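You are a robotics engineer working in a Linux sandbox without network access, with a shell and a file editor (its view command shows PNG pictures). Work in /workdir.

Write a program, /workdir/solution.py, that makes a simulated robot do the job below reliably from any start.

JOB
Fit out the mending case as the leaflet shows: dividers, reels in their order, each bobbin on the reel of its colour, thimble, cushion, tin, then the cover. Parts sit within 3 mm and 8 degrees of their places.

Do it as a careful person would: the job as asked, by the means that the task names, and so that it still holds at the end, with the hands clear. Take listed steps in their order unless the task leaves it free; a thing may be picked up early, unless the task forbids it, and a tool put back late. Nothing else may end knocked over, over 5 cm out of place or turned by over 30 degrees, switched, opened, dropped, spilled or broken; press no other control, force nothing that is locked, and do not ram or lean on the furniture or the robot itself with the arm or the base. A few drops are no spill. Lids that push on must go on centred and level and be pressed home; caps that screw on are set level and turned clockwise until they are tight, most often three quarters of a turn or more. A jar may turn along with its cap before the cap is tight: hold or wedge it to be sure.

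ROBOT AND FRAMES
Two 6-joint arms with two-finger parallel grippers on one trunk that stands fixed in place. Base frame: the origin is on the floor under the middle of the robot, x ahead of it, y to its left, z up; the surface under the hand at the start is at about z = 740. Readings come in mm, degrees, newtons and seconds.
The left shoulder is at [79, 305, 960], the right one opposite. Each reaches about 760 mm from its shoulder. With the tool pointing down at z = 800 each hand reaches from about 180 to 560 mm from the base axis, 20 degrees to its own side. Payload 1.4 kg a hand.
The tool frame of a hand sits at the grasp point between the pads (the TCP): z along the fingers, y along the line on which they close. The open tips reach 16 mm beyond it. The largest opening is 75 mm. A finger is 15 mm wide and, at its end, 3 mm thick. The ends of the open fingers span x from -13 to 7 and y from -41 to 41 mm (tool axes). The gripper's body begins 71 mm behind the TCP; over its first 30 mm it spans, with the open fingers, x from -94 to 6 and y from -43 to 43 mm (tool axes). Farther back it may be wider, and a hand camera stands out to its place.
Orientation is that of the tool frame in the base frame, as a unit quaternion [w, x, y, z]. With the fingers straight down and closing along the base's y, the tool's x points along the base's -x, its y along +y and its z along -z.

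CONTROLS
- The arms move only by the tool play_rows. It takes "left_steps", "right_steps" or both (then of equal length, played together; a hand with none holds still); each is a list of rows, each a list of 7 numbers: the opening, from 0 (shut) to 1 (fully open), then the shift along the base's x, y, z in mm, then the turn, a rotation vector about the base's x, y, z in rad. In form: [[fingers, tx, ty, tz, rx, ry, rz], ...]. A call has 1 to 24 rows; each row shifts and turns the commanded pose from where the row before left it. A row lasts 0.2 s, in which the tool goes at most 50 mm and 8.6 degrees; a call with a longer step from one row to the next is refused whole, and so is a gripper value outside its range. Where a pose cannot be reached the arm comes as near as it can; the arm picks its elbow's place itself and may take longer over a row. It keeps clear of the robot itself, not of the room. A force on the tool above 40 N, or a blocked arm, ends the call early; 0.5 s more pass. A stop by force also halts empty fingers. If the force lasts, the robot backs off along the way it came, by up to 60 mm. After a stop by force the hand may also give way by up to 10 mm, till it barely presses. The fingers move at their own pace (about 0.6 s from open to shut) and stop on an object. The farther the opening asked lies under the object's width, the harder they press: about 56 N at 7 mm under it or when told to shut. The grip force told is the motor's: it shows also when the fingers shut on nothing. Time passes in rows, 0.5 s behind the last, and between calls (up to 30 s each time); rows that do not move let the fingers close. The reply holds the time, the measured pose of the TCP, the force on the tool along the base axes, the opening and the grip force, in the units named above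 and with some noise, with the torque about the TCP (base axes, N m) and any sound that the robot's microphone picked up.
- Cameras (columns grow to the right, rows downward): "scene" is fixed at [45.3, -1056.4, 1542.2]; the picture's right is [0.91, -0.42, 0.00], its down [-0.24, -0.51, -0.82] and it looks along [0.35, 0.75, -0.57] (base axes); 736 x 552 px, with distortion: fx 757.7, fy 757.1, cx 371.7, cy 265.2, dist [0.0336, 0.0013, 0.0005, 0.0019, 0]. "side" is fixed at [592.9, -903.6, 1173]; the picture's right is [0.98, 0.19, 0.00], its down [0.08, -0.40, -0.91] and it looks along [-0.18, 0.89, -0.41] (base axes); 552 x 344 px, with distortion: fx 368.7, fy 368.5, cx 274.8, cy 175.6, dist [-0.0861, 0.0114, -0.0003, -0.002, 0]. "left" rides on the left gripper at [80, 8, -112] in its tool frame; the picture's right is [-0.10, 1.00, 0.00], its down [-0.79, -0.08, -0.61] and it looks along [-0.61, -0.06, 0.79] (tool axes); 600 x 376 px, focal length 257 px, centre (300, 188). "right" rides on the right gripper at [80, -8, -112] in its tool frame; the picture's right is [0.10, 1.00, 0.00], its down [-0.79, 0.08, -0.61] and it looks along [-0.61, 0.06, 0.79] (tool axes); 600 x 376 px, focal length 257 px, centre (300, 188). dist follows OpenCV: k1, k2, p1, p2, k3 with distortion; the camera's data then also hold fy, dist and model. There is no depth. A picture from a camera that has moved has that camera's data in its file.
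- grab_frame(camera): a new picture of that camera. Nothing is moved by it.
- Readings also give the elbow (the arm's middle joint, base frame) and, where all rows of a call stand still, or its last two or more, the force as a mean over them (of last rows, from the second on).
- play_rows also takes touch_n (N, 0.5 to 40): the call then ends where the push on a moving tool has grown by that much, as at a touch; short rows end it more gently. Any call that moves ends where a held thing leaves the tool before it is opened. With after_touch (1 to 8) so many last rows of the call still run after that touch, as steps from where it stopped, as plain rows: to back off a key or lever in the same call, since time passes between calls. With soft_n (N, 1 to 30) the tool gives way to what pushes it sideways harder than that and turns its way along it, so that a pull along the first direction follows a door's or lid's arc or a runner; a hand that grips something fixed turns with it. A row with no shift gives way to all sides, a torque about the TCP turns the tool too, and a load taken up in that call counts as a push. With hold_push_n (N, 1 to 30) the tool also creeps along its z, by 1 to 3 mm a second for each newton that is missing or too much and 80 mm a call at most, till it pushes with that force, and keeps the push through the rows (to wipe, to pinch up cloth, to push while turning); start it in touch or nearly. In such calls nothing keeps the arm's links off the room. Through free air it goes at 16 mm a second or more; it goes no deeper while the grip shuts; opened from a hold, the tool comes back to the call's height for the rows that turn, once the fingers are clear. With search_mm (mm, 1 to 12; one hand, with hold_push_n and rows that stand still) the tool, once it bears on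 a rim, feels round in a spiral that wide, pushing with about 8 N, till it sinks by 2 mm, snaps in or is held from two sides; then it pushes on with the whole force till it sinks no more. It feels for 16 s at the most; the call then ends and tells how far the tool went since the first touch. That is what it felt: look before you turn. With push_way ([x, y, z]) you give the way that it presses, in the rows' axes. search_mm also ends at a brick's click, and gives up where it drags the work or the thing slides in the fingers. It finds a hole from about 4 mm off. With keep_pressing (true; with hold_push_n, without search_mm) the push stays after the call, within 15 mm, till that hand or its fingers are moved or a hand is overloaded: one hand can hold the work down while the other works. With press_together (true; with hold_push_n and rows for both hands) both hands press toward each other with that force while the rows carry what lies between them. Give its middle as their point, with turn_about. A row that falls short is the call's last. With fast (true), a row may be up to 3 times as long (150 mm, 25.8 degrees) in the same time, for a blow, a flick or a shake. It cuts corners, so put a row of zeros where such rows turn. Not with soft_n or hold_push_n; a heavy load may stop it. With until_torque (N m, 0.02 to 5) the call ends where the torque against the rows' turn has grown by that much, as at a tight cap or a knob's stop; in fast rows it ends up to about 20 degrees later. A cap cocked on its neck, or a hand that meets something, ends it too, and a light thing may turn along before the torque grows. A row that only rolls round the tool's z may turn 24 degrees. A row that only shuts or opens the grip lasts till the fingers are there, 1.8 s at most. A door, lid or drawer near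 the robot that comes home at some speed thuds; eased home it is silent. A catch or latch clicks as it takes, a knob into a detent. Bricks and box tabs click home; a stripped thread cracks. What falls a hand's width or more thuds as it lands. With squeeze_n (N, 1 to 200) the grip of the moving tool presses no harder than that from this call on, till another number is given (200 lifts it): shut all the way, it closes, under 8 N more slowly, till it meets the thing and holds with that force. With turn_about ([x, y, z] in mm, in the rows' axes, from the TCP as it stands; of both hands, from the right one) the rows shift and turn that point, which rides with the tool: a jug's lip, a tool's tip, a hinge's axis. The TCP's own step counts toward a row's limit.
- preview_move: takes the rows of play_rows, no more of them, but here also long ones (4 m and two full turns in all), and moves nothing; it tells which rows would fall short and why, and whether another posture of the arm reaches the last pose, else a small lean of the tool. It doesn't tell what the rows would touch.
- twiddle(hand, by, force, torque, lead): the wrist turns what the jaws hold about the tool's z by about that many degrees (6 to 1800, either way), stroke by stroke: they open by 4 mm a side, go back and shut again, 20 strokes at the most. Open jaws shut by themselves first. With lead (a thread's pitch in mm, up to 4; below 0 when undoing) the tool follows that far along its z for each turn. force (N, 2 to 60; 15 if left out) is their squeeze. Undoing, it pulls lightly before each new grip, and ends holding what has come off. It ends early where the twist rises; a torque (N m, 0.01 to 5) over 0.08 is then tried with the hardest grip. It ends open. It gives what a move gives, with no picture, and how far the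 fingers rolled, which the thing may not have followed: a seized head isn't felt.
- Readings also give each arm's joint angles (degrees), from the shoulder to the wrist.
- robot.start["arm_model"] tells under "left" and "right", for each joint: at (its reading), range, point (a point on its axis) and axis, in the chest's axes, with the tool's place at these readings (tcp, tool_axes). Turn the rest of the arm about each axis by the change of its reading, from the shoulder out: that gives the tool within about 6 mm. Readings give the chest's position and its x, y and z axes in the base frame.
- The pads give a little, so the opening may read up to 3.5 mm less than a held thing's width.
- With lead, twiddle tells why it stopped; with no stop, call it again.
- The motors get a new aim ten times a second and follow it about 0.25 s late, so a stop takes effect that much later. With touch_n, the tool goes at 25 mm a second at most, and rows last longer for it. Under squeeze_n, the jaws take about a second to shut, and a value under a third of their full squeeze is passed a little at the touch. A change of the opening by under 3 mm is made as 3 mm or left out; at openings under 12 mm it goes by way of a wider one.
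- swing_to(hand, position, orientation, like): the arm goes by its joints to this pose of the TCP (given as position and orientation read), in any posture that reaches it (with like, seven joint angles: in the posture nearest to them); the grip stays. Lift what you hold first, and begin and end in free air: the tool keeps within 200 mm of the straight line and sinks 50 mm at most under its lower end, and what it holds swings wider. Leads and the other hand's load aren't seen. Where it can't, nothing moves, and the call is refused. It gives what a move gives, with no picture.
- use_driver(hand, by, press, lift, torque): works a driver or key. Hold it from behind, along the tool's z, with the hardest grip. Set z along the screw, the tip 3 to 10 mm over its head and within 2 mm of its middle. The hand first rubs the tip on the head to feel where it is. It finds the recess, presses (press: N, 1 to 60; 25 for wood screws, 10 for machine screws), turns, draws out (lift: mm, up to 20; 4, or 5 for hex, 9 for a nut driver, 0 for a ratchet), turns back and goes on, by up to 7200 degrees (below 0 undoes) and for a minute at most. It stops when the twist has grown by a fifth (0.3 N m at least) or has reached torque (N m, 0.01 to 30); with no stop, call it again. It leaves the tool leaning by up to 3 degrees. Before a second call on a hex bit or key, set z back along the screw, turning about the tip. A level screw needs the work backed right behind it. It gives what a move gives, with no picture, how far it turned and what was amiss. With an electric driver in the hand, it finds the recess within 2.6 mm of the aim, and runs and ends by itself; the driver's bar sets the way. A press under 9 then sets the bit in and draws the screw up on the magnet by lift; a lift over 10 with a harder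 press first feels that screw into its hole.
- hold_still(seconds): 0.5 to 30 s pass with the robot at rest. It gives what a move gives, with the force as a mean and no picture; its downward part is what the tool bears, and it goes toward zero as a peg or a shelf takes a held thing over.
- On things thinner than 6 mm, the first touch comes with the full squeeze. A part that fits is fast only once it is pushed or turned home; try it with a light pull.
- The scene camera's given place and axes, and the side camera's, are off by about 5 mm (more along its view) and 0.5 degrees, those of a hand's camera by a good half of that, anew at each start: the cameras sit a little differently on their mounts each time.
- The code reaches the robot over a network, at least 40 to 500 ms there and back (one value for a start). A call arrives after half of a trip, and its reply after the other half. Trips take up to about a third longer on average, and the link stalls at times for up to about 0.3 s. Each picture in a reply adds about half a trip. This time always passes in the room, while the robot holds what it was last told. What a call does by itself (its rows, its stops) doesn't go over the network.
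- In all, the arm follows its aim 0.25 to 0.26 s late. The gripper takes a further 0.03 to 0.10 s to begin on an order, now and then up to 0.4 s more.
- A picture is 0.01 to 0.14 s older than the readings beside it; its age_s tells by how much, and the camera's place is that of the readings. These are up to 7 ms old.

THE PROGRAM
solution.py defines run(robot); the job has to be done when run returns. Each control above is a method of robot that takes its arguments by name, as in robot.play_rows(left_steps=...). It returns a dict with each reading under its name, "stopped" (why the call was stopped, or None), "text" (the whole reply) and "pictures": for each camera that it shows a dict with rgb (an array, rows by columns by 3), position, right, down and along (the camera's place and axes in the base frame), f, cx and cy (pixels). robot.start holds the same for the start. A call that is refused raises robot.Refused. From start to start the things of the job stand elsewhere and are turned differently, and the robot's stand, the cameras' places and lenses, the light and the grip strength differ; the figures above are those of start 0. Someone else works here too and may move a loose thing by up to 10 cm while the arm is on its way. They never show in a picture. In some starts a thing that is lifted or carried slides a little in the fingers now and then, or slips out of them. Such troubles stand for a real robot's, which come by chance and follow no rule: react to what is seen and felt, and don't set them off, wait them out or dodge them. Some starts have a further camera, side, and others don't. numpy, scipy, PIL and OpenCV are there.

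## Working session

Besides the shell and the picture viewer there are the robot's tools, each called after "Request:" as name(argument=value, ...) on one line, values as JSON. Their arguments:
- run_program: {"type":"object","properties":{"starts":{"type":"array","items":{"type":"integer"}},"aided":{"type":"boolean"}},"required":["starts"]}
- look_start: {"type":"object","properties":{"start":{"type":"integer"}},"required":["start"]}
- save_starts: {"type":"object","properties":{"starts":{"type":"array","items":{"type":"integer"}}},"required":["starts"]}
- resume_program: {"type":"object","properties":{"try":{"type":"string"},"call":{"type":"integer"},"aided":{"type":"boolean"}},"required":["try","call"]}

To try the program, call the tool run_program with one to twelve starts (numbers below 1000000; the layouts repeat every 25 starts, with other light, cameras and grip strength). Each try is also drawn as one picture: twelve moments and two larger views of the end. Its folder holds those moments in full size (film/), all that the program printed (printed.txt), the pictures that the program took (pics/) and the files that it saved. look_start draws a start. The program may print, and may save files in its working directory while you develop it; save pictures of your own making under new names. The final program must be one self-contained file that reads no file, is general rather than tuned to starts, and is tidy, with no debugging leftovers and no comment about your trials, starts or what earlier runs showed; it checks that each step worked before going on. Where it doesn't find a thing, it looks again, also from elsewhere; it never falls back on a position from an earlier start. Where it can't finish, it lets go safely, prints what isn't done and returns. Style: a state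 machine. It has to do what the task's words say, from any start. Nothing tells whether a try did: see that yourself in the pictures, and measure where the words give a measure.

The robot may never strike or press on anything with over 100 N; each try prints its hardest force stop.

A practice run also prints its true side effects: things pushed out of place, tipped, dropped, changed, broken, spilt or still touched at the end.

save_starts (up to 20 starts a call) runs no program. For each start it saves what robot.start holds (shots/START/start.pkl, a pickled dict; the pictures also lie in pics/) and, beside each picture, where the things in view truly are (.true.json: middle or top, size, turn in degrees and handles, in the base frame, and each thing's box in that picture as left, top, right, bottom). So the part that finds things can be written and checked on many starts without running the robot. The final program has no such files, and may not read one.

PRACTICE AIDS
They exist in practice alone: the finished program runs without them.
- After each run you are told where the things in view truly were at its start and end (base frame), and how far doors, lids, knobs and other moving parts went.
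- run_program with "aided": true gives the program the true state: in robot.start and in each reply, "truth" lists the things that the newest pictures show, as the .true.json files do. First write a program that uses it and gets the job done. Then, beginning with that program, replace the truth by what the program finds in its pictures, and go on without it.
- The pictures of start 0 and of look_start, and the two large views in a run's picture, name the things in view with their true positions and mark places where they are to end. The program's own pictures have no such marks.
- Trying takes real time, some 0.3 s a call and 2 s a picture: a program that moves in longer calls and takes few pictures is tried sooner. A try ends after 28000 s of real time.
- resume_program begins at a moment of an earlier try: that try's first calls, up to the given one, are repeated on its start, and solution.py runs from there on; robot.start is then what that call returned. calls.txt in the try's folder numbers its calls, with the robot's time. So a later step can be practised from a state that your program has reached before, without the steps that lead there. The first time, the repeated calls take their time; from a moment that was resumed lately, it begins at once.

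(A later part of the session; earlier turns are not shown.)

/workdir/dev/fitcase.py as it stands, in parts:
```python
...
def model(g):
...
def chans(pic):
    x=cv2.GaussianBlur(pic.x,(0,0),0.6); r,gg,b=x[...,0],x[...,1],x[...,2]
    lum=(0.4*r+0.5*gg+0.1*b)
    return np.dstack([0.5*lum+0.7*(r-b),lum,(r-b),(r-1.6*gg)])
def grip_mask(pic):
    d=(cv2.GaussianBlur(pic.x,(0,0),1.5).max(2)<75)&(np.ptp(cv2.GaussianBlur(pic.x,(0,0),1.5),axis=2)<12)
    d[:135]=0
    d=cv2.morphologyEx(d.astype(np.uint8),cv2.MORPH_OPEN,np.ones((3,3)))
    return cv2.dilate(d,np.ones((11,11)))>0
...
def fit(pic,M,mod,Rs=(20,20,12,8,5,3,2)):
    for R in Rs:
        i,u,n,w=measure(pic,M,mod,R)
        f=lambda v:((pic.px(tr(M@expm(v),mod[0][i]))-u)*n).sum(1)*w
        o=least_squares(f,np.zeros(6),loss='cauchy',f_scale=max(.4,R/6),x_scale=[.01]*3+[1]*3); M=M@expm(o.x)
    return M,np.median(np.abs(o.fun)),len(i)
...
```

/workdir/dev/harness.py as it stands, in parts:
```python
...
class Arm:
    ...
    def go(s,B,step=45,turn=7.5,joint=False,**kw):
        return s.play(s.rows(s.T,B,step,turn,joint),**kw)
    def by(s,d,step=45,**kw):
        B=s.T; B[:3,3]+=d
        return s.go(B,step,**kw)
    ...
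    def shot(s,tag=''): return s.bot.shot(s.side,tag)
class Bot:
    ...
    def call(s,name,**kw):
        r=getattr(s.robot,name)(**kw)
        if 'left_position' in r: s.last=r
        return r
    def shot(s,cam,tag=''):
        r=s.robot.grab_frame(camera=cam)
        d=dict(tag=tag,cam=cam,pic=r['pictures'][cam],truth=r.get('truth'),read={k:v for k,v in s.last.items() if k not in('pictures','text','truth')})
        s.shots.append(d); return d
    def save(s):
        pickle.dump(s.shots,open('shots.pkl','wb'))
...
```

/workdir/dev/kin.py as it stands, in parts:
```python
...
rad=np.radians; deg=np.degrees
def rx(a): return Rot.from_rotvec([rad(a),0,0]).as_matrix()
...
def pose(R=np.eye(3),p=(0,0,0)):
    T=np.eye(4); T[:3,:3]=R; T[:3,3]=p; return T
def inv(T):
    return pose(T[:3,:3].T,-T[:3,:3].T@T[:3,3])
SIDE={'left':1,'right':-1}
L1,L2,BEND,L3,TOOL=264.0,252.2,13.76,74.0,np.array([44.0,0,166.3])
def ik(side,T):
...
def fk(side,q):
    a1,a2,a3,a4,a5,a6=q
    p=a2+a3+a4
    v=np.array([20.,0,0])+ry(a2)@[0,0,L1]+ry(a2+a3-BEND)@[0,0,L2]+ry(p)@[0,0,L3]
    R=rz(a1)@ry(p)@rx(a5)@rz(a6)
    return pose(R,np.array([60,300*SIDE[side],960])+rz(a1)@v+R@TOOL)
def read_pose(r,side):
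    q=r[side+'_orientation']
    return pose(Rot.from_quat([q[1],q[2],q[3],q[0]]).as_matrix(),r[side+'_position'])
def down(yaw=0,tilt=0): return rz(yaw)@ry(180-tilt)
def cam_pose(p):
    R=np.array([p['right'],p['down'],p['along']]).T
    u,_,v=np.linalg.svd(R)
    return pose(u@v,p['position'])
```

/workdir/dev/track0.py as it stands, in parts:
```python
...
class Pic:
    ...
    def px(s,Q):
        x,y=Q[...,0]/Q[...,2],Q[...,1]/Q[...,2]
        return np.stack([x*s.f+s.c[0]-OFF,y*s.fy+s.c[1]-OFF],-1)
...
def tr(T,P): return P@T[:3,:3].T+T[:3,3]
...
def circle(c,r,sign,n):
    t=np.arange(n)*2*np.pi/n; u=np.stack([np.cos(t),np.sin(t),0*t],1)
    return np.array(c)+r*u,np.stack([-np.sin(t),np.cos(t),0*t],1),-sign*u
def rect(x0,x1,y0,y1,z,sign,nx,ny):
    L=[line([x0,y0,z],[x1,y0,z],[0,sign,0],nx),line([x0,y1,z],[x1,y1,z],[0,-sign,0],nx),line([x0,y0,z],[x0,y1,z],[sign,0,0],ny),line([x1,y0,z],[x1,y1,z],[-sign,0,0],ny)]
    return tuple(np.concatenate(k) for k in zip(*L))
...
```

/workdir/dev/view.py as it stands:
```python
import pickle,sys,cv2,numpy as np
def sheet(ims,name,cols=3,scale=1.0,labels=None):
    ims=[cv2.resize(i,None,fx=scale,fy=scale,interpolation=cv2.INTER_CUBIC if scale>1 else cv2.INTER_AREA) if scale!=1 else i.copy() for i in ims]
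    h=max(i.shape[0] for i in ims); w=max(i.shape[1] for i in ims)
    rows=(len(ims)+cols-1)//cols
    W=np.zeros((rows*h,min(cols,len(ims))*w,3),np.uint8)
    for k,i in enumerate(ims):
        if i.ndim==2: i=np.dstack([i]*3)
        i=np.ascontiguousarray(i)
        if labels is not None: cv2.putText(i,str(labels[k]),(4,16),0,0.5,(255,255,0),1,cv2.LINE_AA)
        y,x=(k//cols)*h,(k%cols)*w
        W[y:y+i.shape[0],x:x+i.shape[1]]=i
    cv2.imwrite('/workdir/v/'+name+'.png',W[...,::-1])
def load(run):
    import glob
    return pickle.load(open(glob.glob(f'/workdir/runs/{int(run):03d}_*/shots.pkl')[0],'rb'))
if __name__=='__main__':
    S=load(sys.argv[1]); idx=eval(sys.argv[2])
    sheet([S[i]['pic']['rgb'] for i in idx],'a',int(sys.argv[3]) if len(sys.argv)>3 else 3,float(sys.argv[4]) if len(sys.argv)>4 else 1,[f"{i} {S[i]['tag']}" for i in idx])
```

View /workdir/v/a.png

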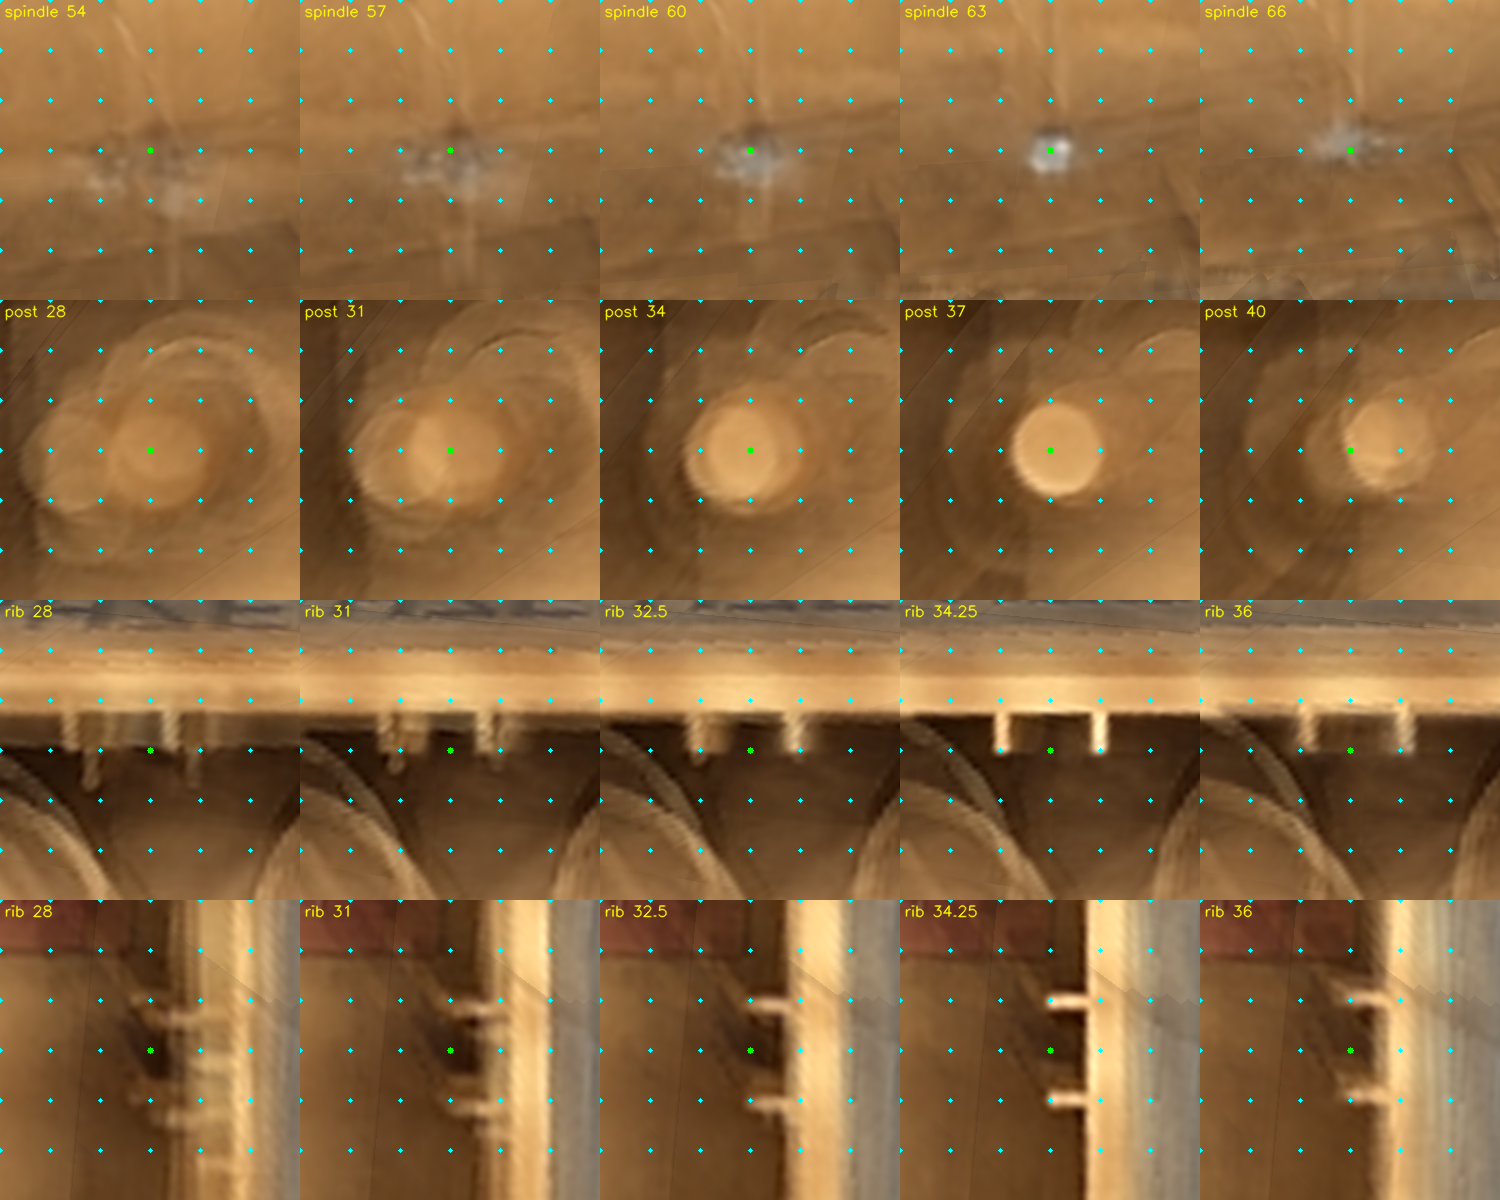

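```bash
cd /workdir/dev; cat > fit2.py <<'EOF'
from rect import *
k=240/239.2
# true frame: scale and shift so that the rim is at 32
A=pose(np.eye(3),[0,0,34.25*k-32])
for i,M in enumerate(Ms):
    M[:3,3]*=k; Ms[i]=M@A
pickle.dump(Ms,open('Ms4b.pkl','wb'))
ims=[]
def wire(i,box,scale,L):
    p,M=pics[i],Ms[i]; x0,y0,x1,y1=box
    img=cv2.resize(p.rgb[y0:y1,x0:x1],None,fx=scale,fy=scale,interpolation=cv2.INTER_CUBIC)
    for P,col in L:
        for u in (p.px(tr(M,P))-[x0,y0]+.5)*scale-.5:
            if np.abs(u).max()<1e4: cv2.circle(img,(int(u[0]*16),int(u[1]*16)),14,col,-1,cv2.LINE_AA,4)
    return img
R=lambda x,y,z:rect(-x,x,-y,y,z,1,130,74)[0]
L=[(R(130.5,74.5,0),(255,0,0)),(R(130.5,74.5,4),(0,255,255)),(R(130.5,74.5,8),(0,255,0)),(R(120,64,8),(0,255,0)),(R(120,64,4),(0,255,255))]
ims=[wire(5,(170,50,250,130),6,L),wire(2,(500,40,580,120),6,L),wire(1,(480,130,560,210),6,L)]
L=[(circle([-90,-33,z],r,1,24)[0],c) for z,r,c in[(34,4.5,(0,255,0)),(18,12,(0,255,255)),(8,12,(255,0,0)),(18,7,(255,0,255))]]
ims+=[wire(1,(520,50,600,130),6,L),wire(2,(430,80,510,160),6,L)]
for i in (9,11):
    u=pics[i].px(tr(Ms[i],np.array([[-90,-33,20.]])))[0].astype(int); print(u)
    if u.min()>40: ims.append(wire(i,(u[0]-40,u[1]-40,u[0]+40,u[1]+40),6,L))
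sheet(ims[:6],'a',3)
EOF
python3 fit2.py
```

```text
[238  49]
[311  29]
```

View /workdir/v/a.png

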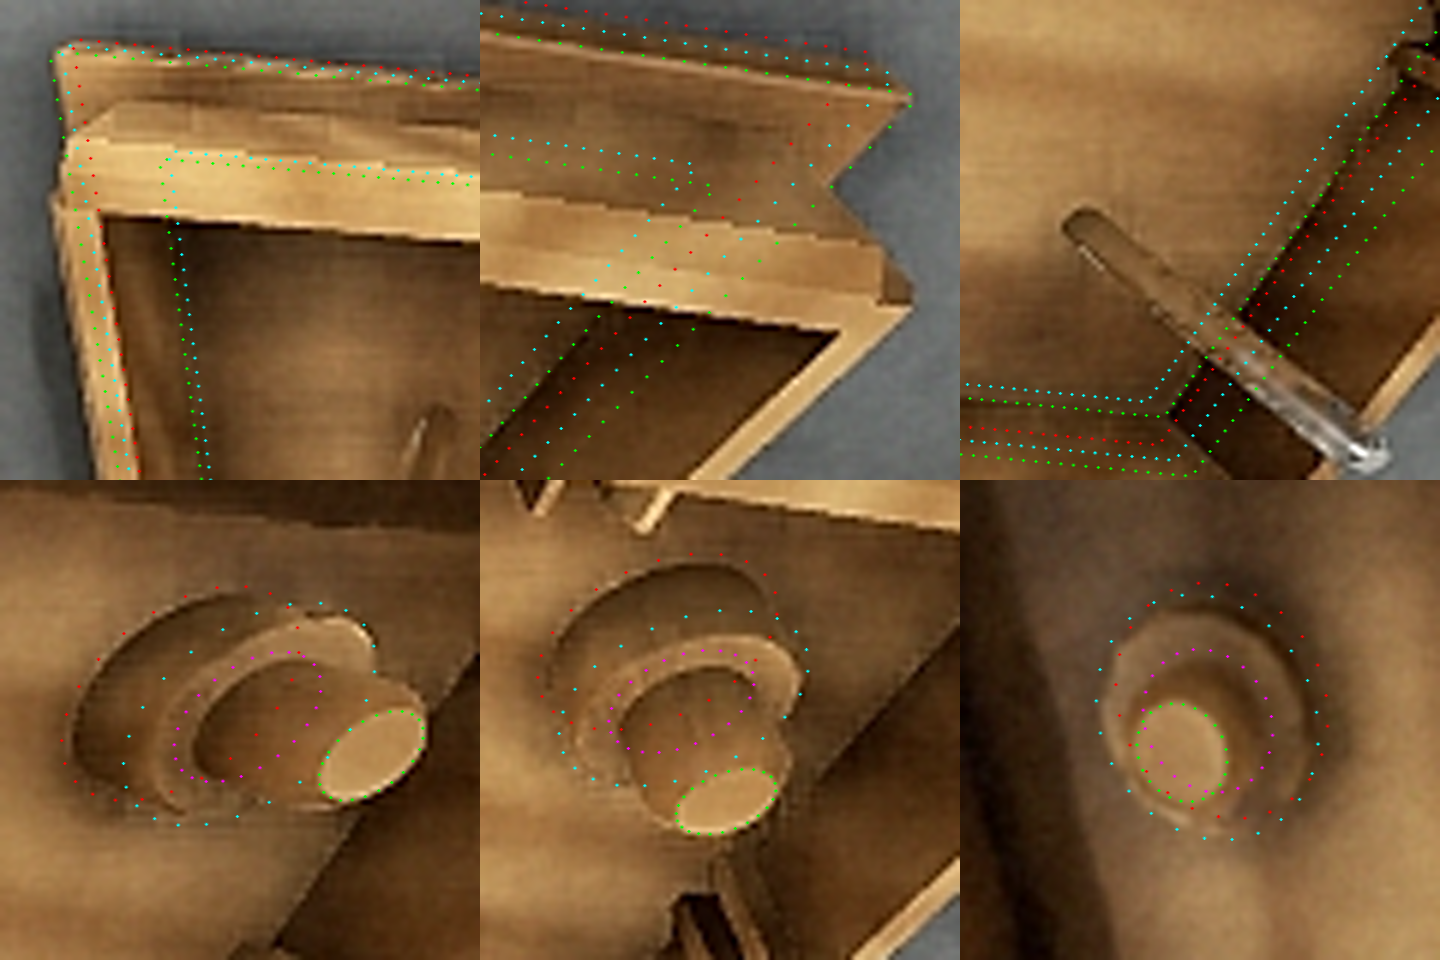

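```bash
cd /workdir
cat > solution.py <<'EOF'
import sys,os
sys.path.insert(0,'/workdir/dev')
from harness import *
def run(robot):
    b=Bot(robot)
    T={t['name']:t for t in robot.start['truth']}
    c=np.array(T['mending case']['centre'])
    L,R=b.left,b.right
    rng=np.random.default_rng(1)
    park={'left':pose(down(40),[220,480,960]),'right':pose(down(-40),[220,-480,960])}
    L.go(park['left'],joint=True); R.go(park['right'],joint=True)
    for A in (R,L):
        s=SIDE[A.side]
        X=inv(read_pose(robot.start,A.side))@cam_pose(robot.start['pictures'][A.side])
        todo=[]
        while len(todo)<24:
            B=pose(down(rng.uniform(-130,130),rng.uniform(-25,30))@rx(rng.uniform(-15,15)),[rng.uniform(280,c[0]+20),c[1]+s*rng.uniform(-80,300),rng.uniform(870,980)])
            q,d=ik(A.side,B)
            if d>505 or abs(q[3])>85 or abs(q[5])>112 or abs(q[4])>60: continue
            Q=(inv(B@X)@[*c,1])[:3]
            if Q[2]<50 or Q[2]>330: continue
            u=Q[:2]/Q[2]*257+[300,188]
            if 110<u[0]<490 and 45<u[1]<125: todo.append((q[5],len(todo),B))
        for _,_,B in sorted(todo):
            A.go(B,joint=True); b.call('hold_still',seconds=0.5); A.shot('case')
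        for d in [(2,0,0),(2,0,0),(-2,0,0),(-2,0,0),(0,2,0),(0,2,0),(0,-2,0),(0,-2,0),(0,0,2),(0,0,-2)]:
            A.by(d); A.shot('small')
        A.go(park[A.side],joint=True)
    for yaw,g in ((0,1),(-90,1),(-90,0.3)):
        L.grip=g
        L.go(pose(down(yaw),[330,110,930]),joint=True)
        R.go(pose(down(90,68),[360,-40,985]),joint=True); b.call('hold_still',seconds=0.5); R.shot('grip')
    b.save()
EOF
```

```text
(no output)
```

Request:
run_program(starts=[24,21,9], aided=true)

```text
start 24: the program ran to its end; ended at 178 s after 200 calls; force stops 0; side effects: none; picture: runs/006_start24/film.png
truly, at the start (base frame, mm): mending case middle [453.0, 32.0, 771.0], turned -84.0 degrees; long divider middle [413.0, 357.0, 758.0], turned -76.0 degrees; short divider middle [297.0, 329.0, 758.0], turned -76.0 degrees; short divider middle [336.0, 338.0, 758.0], turned -76.0 degrees; short divider middle [375.0, 348.0, 758.0], turned -76.0 degrees; red cotton reel middle [298.0, -37.0, 759.0], turned -16.0 degrees; red bobbin middle [288.0, -347.0, 746.0], turned -172.0 degrees; blue cotton reel middle [468.0, -378.0, 759.0], turned -1.0 degrees; blue bobbin middle [583.0, -292.0, 746.0], turned 10.0 degrees; green cotton reel middle [386.0, -249.0, 759.0], turned 42.0 degrees; green bobbin middle [320.0, -82.0, 746.0], turned -88.0 degrees; black cotton reel middle [258.0, 35.0, 759.0], turned 13.0 degrees; black bobbin middle [597.0, 83.0, 746.0], turned 81.0 degrees; thimble middle [345.0, -313.0, 751.0], turned -142.0 degrees; pin cushion middle [594.0, -109.0, 760.0], turned 165.0 degrees; button tin middle [472.0, -217.0, 763.0], turned 98.0 degrees
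truly, at the end (base frame, mm): mending case middle [453.0, 32.0, 771.0], turned -84.0 degrees; long divider middle [413.0, 357.0, 758.0], turned -76.0 degrees; short divider middle [297.0, 329.0, 758.0], turned -76.0 degrees; short divider middle [336.0, 338.0, 758.0], turned -76.0 degrees; short divider middle [375.0, 348.0, 758.0], turned -76.0 degrees; red cotton reel middle [298.0, -37.0, 759.0], turned -16.0 degrees; red bobbin middle [288.0, -347.0, 746.0], turned -172.0 degrees; blue cotton reel middle [468.0, -378.0, 759.0], turned -1.0 degrees; blue bobbin middle [583.0, -292.0, 746.0], turned 10.0 degrees; green cotton reel middle [386.0, -249.0, 759.0], turned 42.0 degrees; green bobbin middle [320.0, -82.0, 746.0], turned -88.0 degrees; black cotton reel middle [258.0, 35.0, 759.0], turned 13.0 degrees; black bobbin middle [597.0, 83.0, 746.0], turned 81.0 degrees; thimble middle [345.0, -313.0, 751.0], turned -142.0 degrees; pin cushion middle [594.0, -109.0, 760.0], turned 165.0 degrees; button tin middle [472.0, -217.0, 763.0], turned 98.0 degrees

start 21: the program ran to its end; ended at 173 s after 200 calls; force stops 0; side effects: none; picture: runs/006_start21/film.png
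truly, at the start (base frame, mm): mending case middle [500.0, 74.0, 771.0], turned -78.0 degrees; long divider middle [525.0, 379.0, 758.0], turned -81.0 degrees; short divider middle [406.0, 361.0, 758.0], turned -81.0 degrees; short divider middle [446.0, 367.0, 758.0], turned -81.0 degrees; short divider middle [485.0, 373.0, 758.0], turned -81.0 degrees; red cotton reel middle [493.0, -196.0, 759.0], turned 90.0 degrees; red bobbin middle [364.0, -311.0, 746.0], turned -64.0 degrees; blue cotton reel middle [573.0, -121.0, 759.0], turned 110.0 degrees; blue bobbin middle [432.0, -332.0, 746.0], turned -109.0 degrees; green cotton reel middle [319.0, -175.0, 759.0], turned -14.0 degrees; green bobbin middle [345.0, 126.0, 746.0], turned -177.0 degrees; black cotton reel middle [390.0, -221.0, 759.0], turned 116.0 degrees; black bobbin middle [613.0, -267.0, 746.0], turned -38.0 degrees; thimble middle [446.0, -246.0, 751.0], turned 42.0 degrees; pin cushion middle [685.0, -7.0, 760.0], turned 76.0 degrees; button tin middle [678.0, -88.0, 763.0], turned 116.0 degrees
truly, at the end (base frame, mm): mending case middle [500.0, 74.0, 771.0], turned -78.0 degrees; long divider middle [525.0, 379.0, 758.0], turned -81.0 degrees; short divider middle [406.0, 361.0, 758.0], turned -81.0 degrees; short divider middle [446.0, 367.0, 758.0], turned -81.0 degrees; short divider middle [485.0, 373.0, 758.0], turned -81.0 degrees; red cotton reel middle [493.0, -196.0, 759.0], turned 90.0 degrees; red bobbin middle [364.0, -311.0, 746.0], turned -64.0 degrees; blue cotton reel middle [573.0, -121.0, 759.0], turned 110.0 degrees; blue bobbin middle [432.0, -332.0, 746.0], turned -109.0 degrees; green cotton reel middle [319.0, -175.0, 759.0], turned -14.0 degrees; green bobbin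 middle [345.0, 126.0, 746.0], turned -177.0 degrees; black cotton reel middle [390.0, -221.0, 759.0], turned 116.0 degrees; black bobbin middle [613.0, -267.0, 746.0], turned -38.0 degrees; thimble middle [446.0, -246.0, 751.0], turned 42.0 degrees; pin cushion middle [685.0, -7.0, 760.0], turned 76.0 degrees; button tin middle [678.0, -88.0, 763.0], turned 116.0 degrees

start 9: the program ran to its end; ended at 188 s after 200 calls; force stops 0; side effects: none; picture: runs/006_start9/film.png
truly, at the start (base frame, mm): mending case middle [499.0, 97.0, 771.0], turned 5.0 degrees; long divider middle [433.0, 388.0, 758.0], turned -86.0 degrees; short divider middle [313.0, 380.0, 758.0], turned -86.0 degrees; short divider middle [353.0, 383.0, 758.0], turned -86.0 degrees; short divider middle [393.0, 385.0, 758.0], turned -86.0 degrees; red cotton reel middle [525.0, -192.0, 759.0], turned -134.0 degrees; red bobbin middle [317.0, 69.0, 746.0], turned -170.0 degrees; blue cotton reel middle [373.0, -77.0, 759.0], turned 84.0 degrees; blue bobbin middle [281.0, -332.0, 746.0], turned -178.0 degrees; green cotton reel middle [419.0, -228.0, 759.0], turned -31.0 degrees; green bobbin middle [581.0, -47.0, 746.0], turned -65.0 degrees; black cotton reel middle [481.0, -25.0, 759.0], turned 86.0 degrees; black bobbin middle [518.0, -358.0, 746.0], turned -107.0 degrees; thimble middle [281.0, 245.0, 751.0], turned -106.0 degrees; pin cushion middle [297.0, 141.0, 760.0], turned -145.0 degrees; button tin middle [425.0, -308.0, 763.0], turned 47.0 degrees
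truly, at the end (base frame, mm): mending case middle [499.0, 97.0, 771.0], turned 5.0 degrees; long divider middle [433.0, 388.0, 758.0], turned -86.0 degrees; short divider middle [313.0, 380.0, 758.0], turned -86.0 degrees; short divider middle [353.0, 383.0, 758.0], turned -86.0 degrees; short divider middle [393.0, 385.0, 758.0], turned -86.0 degrees; red cotton reel middle [525.0, -192.0, 759.0], turned -134.0 degrees; red bobbin middle [317.0, 69.0, 746.0], turned -170.0 degrees; blue cotton reel middle [373.0, -77.0, 759.0], turned 84.0 degrees; blue bobbin middle [281.0, -332.0, 746.0], turned -178.0 degrees; green cotton reel middle [419.0, -228.0, 759.0], turned -31.0 degrees; green bobbin middle [581.0, -47.0, 746.0], turned -65.0 degrees; black cotton reel middle [481.0, -25.0, 759.0], turned 86.0 degrees; black bobbin middle [518.0, -358.0, 746.0], turned -107.0 degrees; thimble middle [281.0, 245.0, 751.0], turned -106.0 degrees; pin cushion middle [297.0, 141.0, 760.0], turned -145.0 degrees; button tin middle [425.0, -308.0, 763.0], turned 47.0 degrees
```

```bash
cd /workdir/dev; stat -c '%y %n' ../runs/006_*/solution.py ../runs/006_*/film.png; cat > kfit.py <<'EOF'
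from fitcase import *
import json
G=dict(ox=124,oy=68,ix=120,iy=64,h=32,bx=130.5,by=74.5,bz=6,r1x=-30,r1y=-33,r1o=24.5,r1i=22.5,r1z=15,r2x=30,r2y=-33,r2o=21,r2i=19,r2z=15,px0=69.8,px1=110.2,py0=-55.5,py1=-10.5,pz=10)
out={}
for st in (24,21,9):
    S=pickle.load(open(f'../runs/006_start{st}/shots.pkl','rb'))
    t=[t for t in json.load(open(f'../shots/{st}/pics/000_scene.true.json'))['things'] if t['name']=='mending case'][0]
    C=pose(rz(t['yaw']),[*t['centre'][:2],740]); D=[]; E={'left':np.eye(4),'right':np.eye(4)}
    for s in S:
        if s['tag']=='grip': continue
        p=Pic(s['pic']); p.ch=chans(p); p.mask=grip_mask(p)
        best=min((fit(p,inv(p.T)@e@C,model(G),Rs) for e,Rs in ((np.eye(4),(20,20,12,8,5,3,2)),(E[s['cam']],(8,5,3,2)))),key=lambda r:r[1]/r[2])
        M,e,n=best
        if e<.25: E[s['cam']]=p.T@M@inv(C)
        D.append(dict(cam=s['cam'],tag=s['tag'],M=M,e=e,n=n,read=read_pose(s['read'],s['cam']),camread=p.T,f=s['read'][s['cam']+'_ft_force']))
    out[st]=(C,D); print(st,np.array([d['e'] for d in D]))
pickle.dump(out,open('kin6.pkl','wb'))
S=pickle.load(open(f'../runs/006_start24/shots.pkl','rb'))
sheet([s['pic']['rgb'] for s in S if s['tag']=='grip'],'a',3,1)
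EOF
python3 kfit.py
```

```text
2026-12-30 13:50:10.401589051 +0000 ../runs/006_start21/solution.py
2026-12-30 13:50:12.194599373 +0000 ../runs/006_start24/solution.py
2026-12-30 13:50:08.998500267 +0000 ../runs/006_start9/solution.py
1970-01-01 00:00:00.000000000 +0000 ../runs/006_start21/film.png
1970-01-01 00:00:00.000000000 +0000 ../runs/006_start24/film.png
1970-01-01 00:00:00.000000000 +0000 ../runs/006_start9/film.png
24 [0.18 0.15 0.19 0.13 0.19 0.14 0.12 0.13 0.12 0.14 0.14 0.14 0.1  0.11 0.11 0.12 0.17 0.13 0.14 0.17 0.14 0.15 0.13 0.14 0.16 0.14 0.13 0.13 0.13 0.14 0.14 0.14 0.13 0.15 0.09 0.1  0.13 0.1  0.14
 0.09 0.15 0.11 0.14 0.09 0.13 0.11 0.11 0.12 0.17 0.13 0.19 0.15 0.16 0.14 0.24 0.17 0.14 0.19 0.22 0.21 0.22 0.21 0.21 0.22 0.2  0.22 0.18 0.2 ]
21 [0.25 0.26 0.32 0.23 0.36 0.26 0.26 0.29 0.24 0.22 0.22 0.17 0.19 0.17 0.27 0.24 0.22 0.26 0.25 0.29 0.21 0.2  0.23 0.25 0.26 0.26 0.29 0.26 0.27 0.25 0.27 0.29 0.25 0.25 0.34 0.29 0.26 0.35 0.21
 0.26 0.21 0.26 0.27 0.33 0.33 0.32 0.29 0.29 0.26 0.32 0.33 0.34 0.33 0.35 0.3  0.32 0.22 0.35 0.33 0.37 0.37 0.37 0.36 0.37 0.34 0.37 0.36 0.36]
9 [0.17 0.18 0.16 0.17 0.24 0.2  0.21 0.17 0.19 0.15 0.14 0.2  0.17 0.18 0.14 0.15 0.17 0.25 0.18 0.13 0.16 0.3  0.23 0.18 0.18 0.19 0.17 0.18 0.19 0.18 0.18 0.18 0.2  0.2  0.15 0.15 0.14 0.12 0.17
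 0.09 0.15 0.11 0.18 0.15 0.15 0.11 0.2  0.14 0.13 0.16 0.16 0.16 0.15 0.17 0.21 0.2  0.13 0.15 0.15 0.15 0.15 0.13 0.14 0.13 0.13 0.12 0.14 0.15]
```

View /workdir/v/a.png

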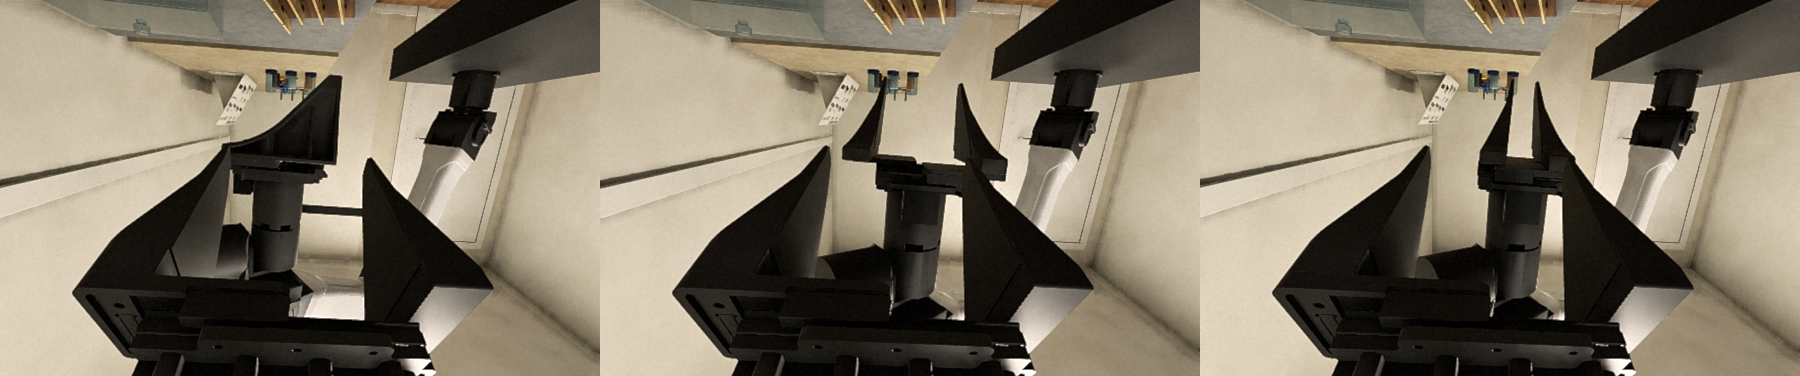

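```bash
cd /workdir/dev; cat > kfit2.py <<'EOF'
from track0 import *
import pickle
np.set_printoptions(precision=2,suppress=True,linewidth=200)
out=pickle.load(open('kin6.pkl','rb'))
def logm(T): return np.r_[Rot.from_matrix(T[:3,:3]).as_rotvec(degrees=True),T[:3,3]]
def ex(v): return pose(Rot.from_rotvec(v[:3],degrees=True).as_matrix(),v[3:])
def torque(q):
    a2,a3,a4,a5=q[1:5]; s2=np.sin(rad(a2)); s3=np.sin(rad(a2+a3-BEND)); s4=np.sin(rad(a2+a3+a4))
    return s2,s3,s4,np.sin(rad(a5))*np.cos(rad(a2+a3+a4))
def model(side,q,v,mode,d):
    dq=v[:6].copy()
    s2,s3,s4,s5=torque(q)
    if 'flex' in mode: dq+=[0,v[18]*s2,0,v[19]*s4,v[20]*s5,0]; dq[1]+=v[21]*(s3-1); dq[2]+=v[22]*(s3-1)
    if 'gain' in mode: dq+=v[23:29]*(q-[0,40,70,70,0,0])/57
    if 'lash' in mode: dq+=v[29:35]*np.sign(d)
    T=fk(side,q+dq)
    if 'base' in mode: 
        B=pose(np.eye(3),[60,300*SIDE[side],960]); T=B@ex(v[12:18])@inv(B)@T
    return T
for st,(C,D) in out.items():
  for side in ('right','left'):
    d=[x for x in D if x['cam']==side]
    Q=np.array([ik(side,x['read'])[0] for x in d]); dQ=np.diff(Q,axis=0,prepend=Q[:1])
    X=inv(d[0]['read'])@d[0]['camread']
    for mode in ('','base','flex','flex base','flex base gain','flex base gain lash'):
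        def f(v):
            r=[]
            for x,q,dd in zip(d,Q,dQ):
                T=model(side,q,v,mode,dd)@X@ex(v[6:12])
                r.append(logm(inv(C)@T@x['M'])*[5,5,5,1,1,1])
            return np.r_[np.ravel(r),v[:6]*.01,v[6:12]/[.3,.3,.3,3,3,3]*.3,v[12:]*.03]
        o=least_squares(f,np.zeros(35),loss='soft_l1',f_scale=.7)
        r=o.fun[:6*len(d)].reshape(-1,6)/[5,5,5,1,1,1]
        print(st,side,f'{mode:20s}',np.sqrt((r**2).mean(0)),'|',o.x[:6] if mode in('flex','flex base') else '',o.x[6:12] if mode=='flex base' else '',o.x[12:23] if mode=='flex base' else '',o.x[23:] if 'lash' in mode else '')
EOF
python3 kfit2.py
cat > fing.py <<'EOF'
from track0 import *
from view import *
S=[s for s in pickle.load(open(f'../runs/006_start24/shots.pkl','rb')) if s['tag']=='grip']
ims=[]
for s,(ex,o) in zip(S,[([1,0,0],[0,-37,0]),([0,1,0],[0,0,0]),([0,1,0],[0,0,0])]):
    p=Pic(s['pic']); T=read_pose(s['read'],'left'); res=.25
    a,b=np.meshgrid(np.arange(-120,80,res),np.arange(-130,40,res)); P=np.array(o)+a[...,None]*ex+b[...,None]*[0,0,1]
    u=p.px(tr(inv(p.T)@T,P)).astype(np.float32); im=cv2.remap(p.rgb,u[...,0],u[...,1],cv2.INTER_CUBIC); im=(255*(im/255)**.6).astype(np.uint8)
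    for gx in range(0,800,40):
        for gy in range(0,680,40): cv2.circle(im,(gx,gy),2,(255,0,0) if (gx,gy)!=(480,520) else (0,255,0),-1)
    ims.append(im[:,:] )
sheet(ims[:2],'a',2,.8)
EOF
python3 fing.py
```

```text
24 right                      [0.34 0.17 0.14 1.18 1.24 1.06] |    
24 right base                 [0.24 0.15 0.11 0.88 0.69 0.46] |    
24 right flex                 [0.21 0.2  0.15 0.92 0.91 1.01] | [ 0.84 -1.77  1.48 -1.27  1.77  2.99]   
24 right flex base            [0.17 0.12 0.11 0.82 0.72 0.49] | [ 0.6  -0.61  0.38 -0.54  1.25  2.9 ] [-0.06  0.05  0.04 -0.02  3.24  6.09] [-0.11 -0.82  0.07 -1.47 -0.64 -6.59  0.47  1.01  0.83  2.32 -1.61] 
24 right flex base gain       [0.17 0.11 0.1  0.8  0.67 0.48] |    
24 right flex base gain lash  [0.16 0.1  0.1  0.71 0.59 0.35] |    [ 0.48 -1.32 -0.37 -0.69 -3.21 -0.01 -0.04 -0.05  0.   -0.02 -0.05  0.02]
24 left                      [0.15 0.15 0.13 1.49 1.32 1.11] |    
24 left base                 [0.15 0.13 0.12 0.76 0.49 0.4 ] |    
24 left flex                 [0.14 0.19 0.12 1.51 0.86 0.68] | [ 0.26  1.6  -2.17  2.92 -1.17  0.15]   
24 left flex base            [0.09 0.08 0.11 0.73 0.44 0.38] | [ 0.05  0.87  0.04  2.04 -0.87 -0.1 ] [-0.3  -0.    0.02 -0.52  0.96  2.32] [-0.07 -0.83  0.02  6.2  -1.65 -0.6   0.08  1.03  0.97 -2.23  2.47] 
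24 left flex base gain       [0.09 0.07 0.1  0.71 0.42 0.34] |    
24 left flex base gain lash  [0.08 0.07 0.09 0.61 0.41 0.28] |    [ 0.19 -1.22 -0.03 -0.3  -3.93  0.04 -0.06 -0.02  0.01 -0.   -0.02 -0.01]
21 right                      [0.32 0.27 0.14 1.62 0.89 1.47] |    
21 right base                 [0.35 0.19 0.14 0.89 0.81 0.62] |    
21 right flex                 [0.23 0.27 0.15 1.68 0.79 1.46] | [ 0.34  0.73 -0.89  1.07  2.13 -1.69]   
21 right flex base            [0.22 0.16 0.14 0.76 0.87 0.81] | [ 0.26  0.29  0.19  1.47  1.44 -1.63] [-0.14 -0.25 -0.17 -0.8   0.93  3.88] [ 0.32 -1.53  0.04  5.18  3.25 -6.59  0.52  1.58  1.44  3.17 -3.87] 
21 right flex base gain       [0.18 0.15 0.14 0.79 0.75 0.6 ] |    
21 right flex base gain lash  [0.17 0.15 0.13 0.73 0.72 0.58] |    [ 0.01  0.1  -1.43 -3.11  4.26 -0.03  0.02  0.01  0.05  0.03 -0.02  0.11]
21 left                      [0.55 0.24 0.25 1.08 1.28 0.9 ] |    
21 left base                 [0.48 0.17 0.2  0.74 1.03 0.63] |    
21 left flex                 [0.52 0.24 0.24 1.15 1.24 0.86] | [-0.93 -0.67  1.1  -0.81 -2.42  0.1 ]   
21 left flex base            [0.45 0.12 0.18 0.72 0.8  0.6 ] | [-0.32  0.23  1.   -0.5  -1.95  0.51] [ 0.25 -0.13 -0.15  1.82 -4.21  2.61] [ 0.01 -1.48 -0.05 -1.1  -4.23 -0.56  0.36  0.91  1.07 -0.48  0.37] 
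21 left flex base gain       [0.46 0.1  0.14 0.72 0.78 0.65] |    
21 left flex base gain lash  [0.46 0.09 0.14 0.56 0.77 0.64] |    [ 0.43  0.85 -0.05 -1.05  2.87 -0.1  -0.06 -0.01  0.    0.01 -0.04 -0.  ]
9 right                      [0.25 0.16 0.13 1.37 2.58 1.66] |    
9 right base                 [0.15 0.15 0.1  0.61 1.14 0.68] |    
9 right flex                 [0.24 0.17 0.12 1.25 2.48 0.61] | [-1.4   3.41 -3.66  4.39 -0.83 -2.84]   
9 right flex base            [0.13 0.09 0.09 0.59 1.06 0.56] | [-0.1   0.54 -0.9   3.84 -1.05 -1.61] [-0.06  0.09  0.1  -0.98 -0.67 -3.43] [-0.04 -0.42 -0.04 14.34 -2.73 -5.88  0.25  0.93  0.76 -3.03  1.41] 
9 right flex base gain       [0.13 0.09 0.09 0.59 1.06 0.5 ] |    
9 right flex base gain lash  [0.12 0.08 0.09 0.56 1.   0.45] |    [ 0.08  1.1  -0.15 -0.31 -2.18  0.01 -0.01 -0.05 -0.   -0.02 -0.03  0.04]
9 left                      [0.4  0.17 0.16 1.26 1.59 1.29] |    
9 left base                 [0.26 0.18 0.14 0.68 0.72 0.83] |    
9 left flex                 [0.36 0.22 0.16 1.11 1.47 1.05] | [-0.06  0.49 -1.21  1.6  -0.84  2.44]   
9 left flex base            [0.23 0.12 0.14 0.62 0.77 0.81] | [ 0.08  0.02  0.23  1.64 -0.67  2.54] [-0.18  0.29  0.31 -3.08  0.49 -2.02] [-0.18 -1.26  0.02  5.96 -3.93 -5.79  0.39  1.04  0.77  4.74 -3.84] 
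9 left flex base gain       [0.17 0.12 0.12 0.57 0.76 0.78] |    
9 left flex base gain lash  [0.18 0.12 0.1  0.48 0.59 0.79] |    [ 0.51  1.14 -0.33 -0.68  1.79 -0.07 -0.05  0.    0.01 -0.   -0.04  0.08]
```

View /workdir/v/a.png

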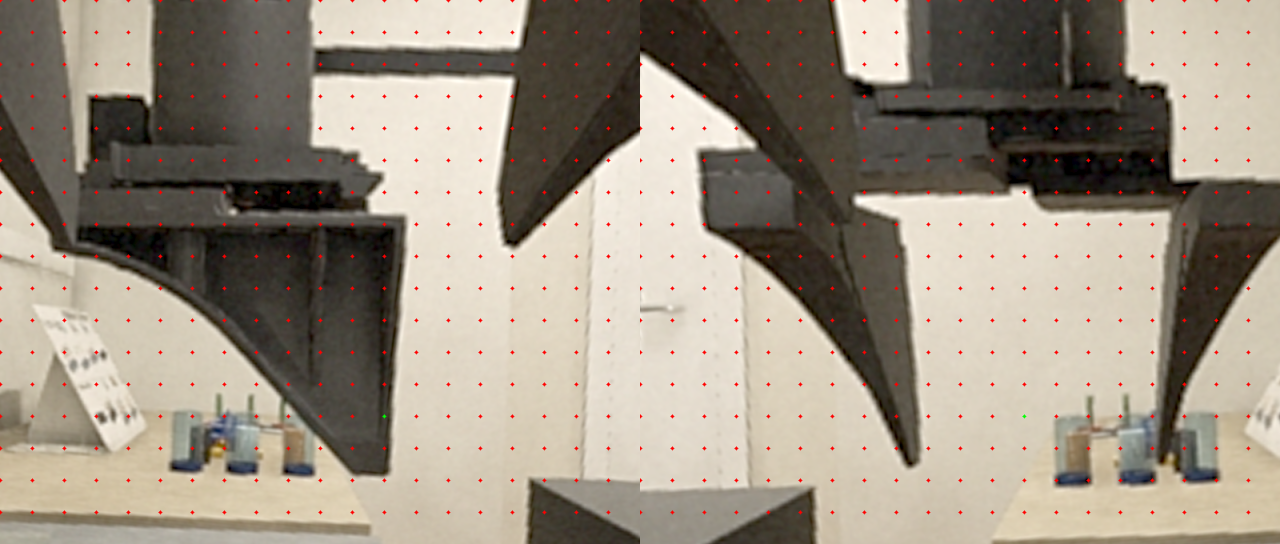

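```bash
cd /workdir/dev
cat > lay.py <<'EOF'
from track0 import *
from view import *
ims=[]
for s in range(25):
    d=pickle.load(open(f'../shots/{s}/start.pkl','rb')); res=3.5
    a,b=np.meshgrid(np.arange(750,-650,-res),np.arange(1150,150,-res)); P=np.dstack([b,a,0*a+740])
    p=d['pictures']['scene']; T=cam_pose(p); Q=tr(inv(T),P); x=Q[...,:2]/Q[...,2:]; r2=(x**2).sum(-1,keepdims=True); x=x*(1+p['dist'][0]*r2+p['dist'][1]*r2*r2)
    u=(x*p['f']+[p['cx'],p['cy']]).astype(np.float32); im=cv2.remap(p['rgb'],u[...,0],u[...,1],cv2.INTER_LINEAR)
    for gx in range(200,1101,100):
        for gy in range(-600,701,100): cv2.circle(im,(int((750-gy)/res),int((1150-gx)/res)),1 if (gx,gy)!=(400,0) else 3,(0,255,255),-1)
    for sy in (300,-300): cv2.circle(im,(int((750-sy)/res),int((1150-60)/res)),int(700/res),(255,0,0),1)
    ims.append(im)
sheet(ims,'a',5,1,range(25))
EOF
python3 lay.py
```

```text
(no output)
```

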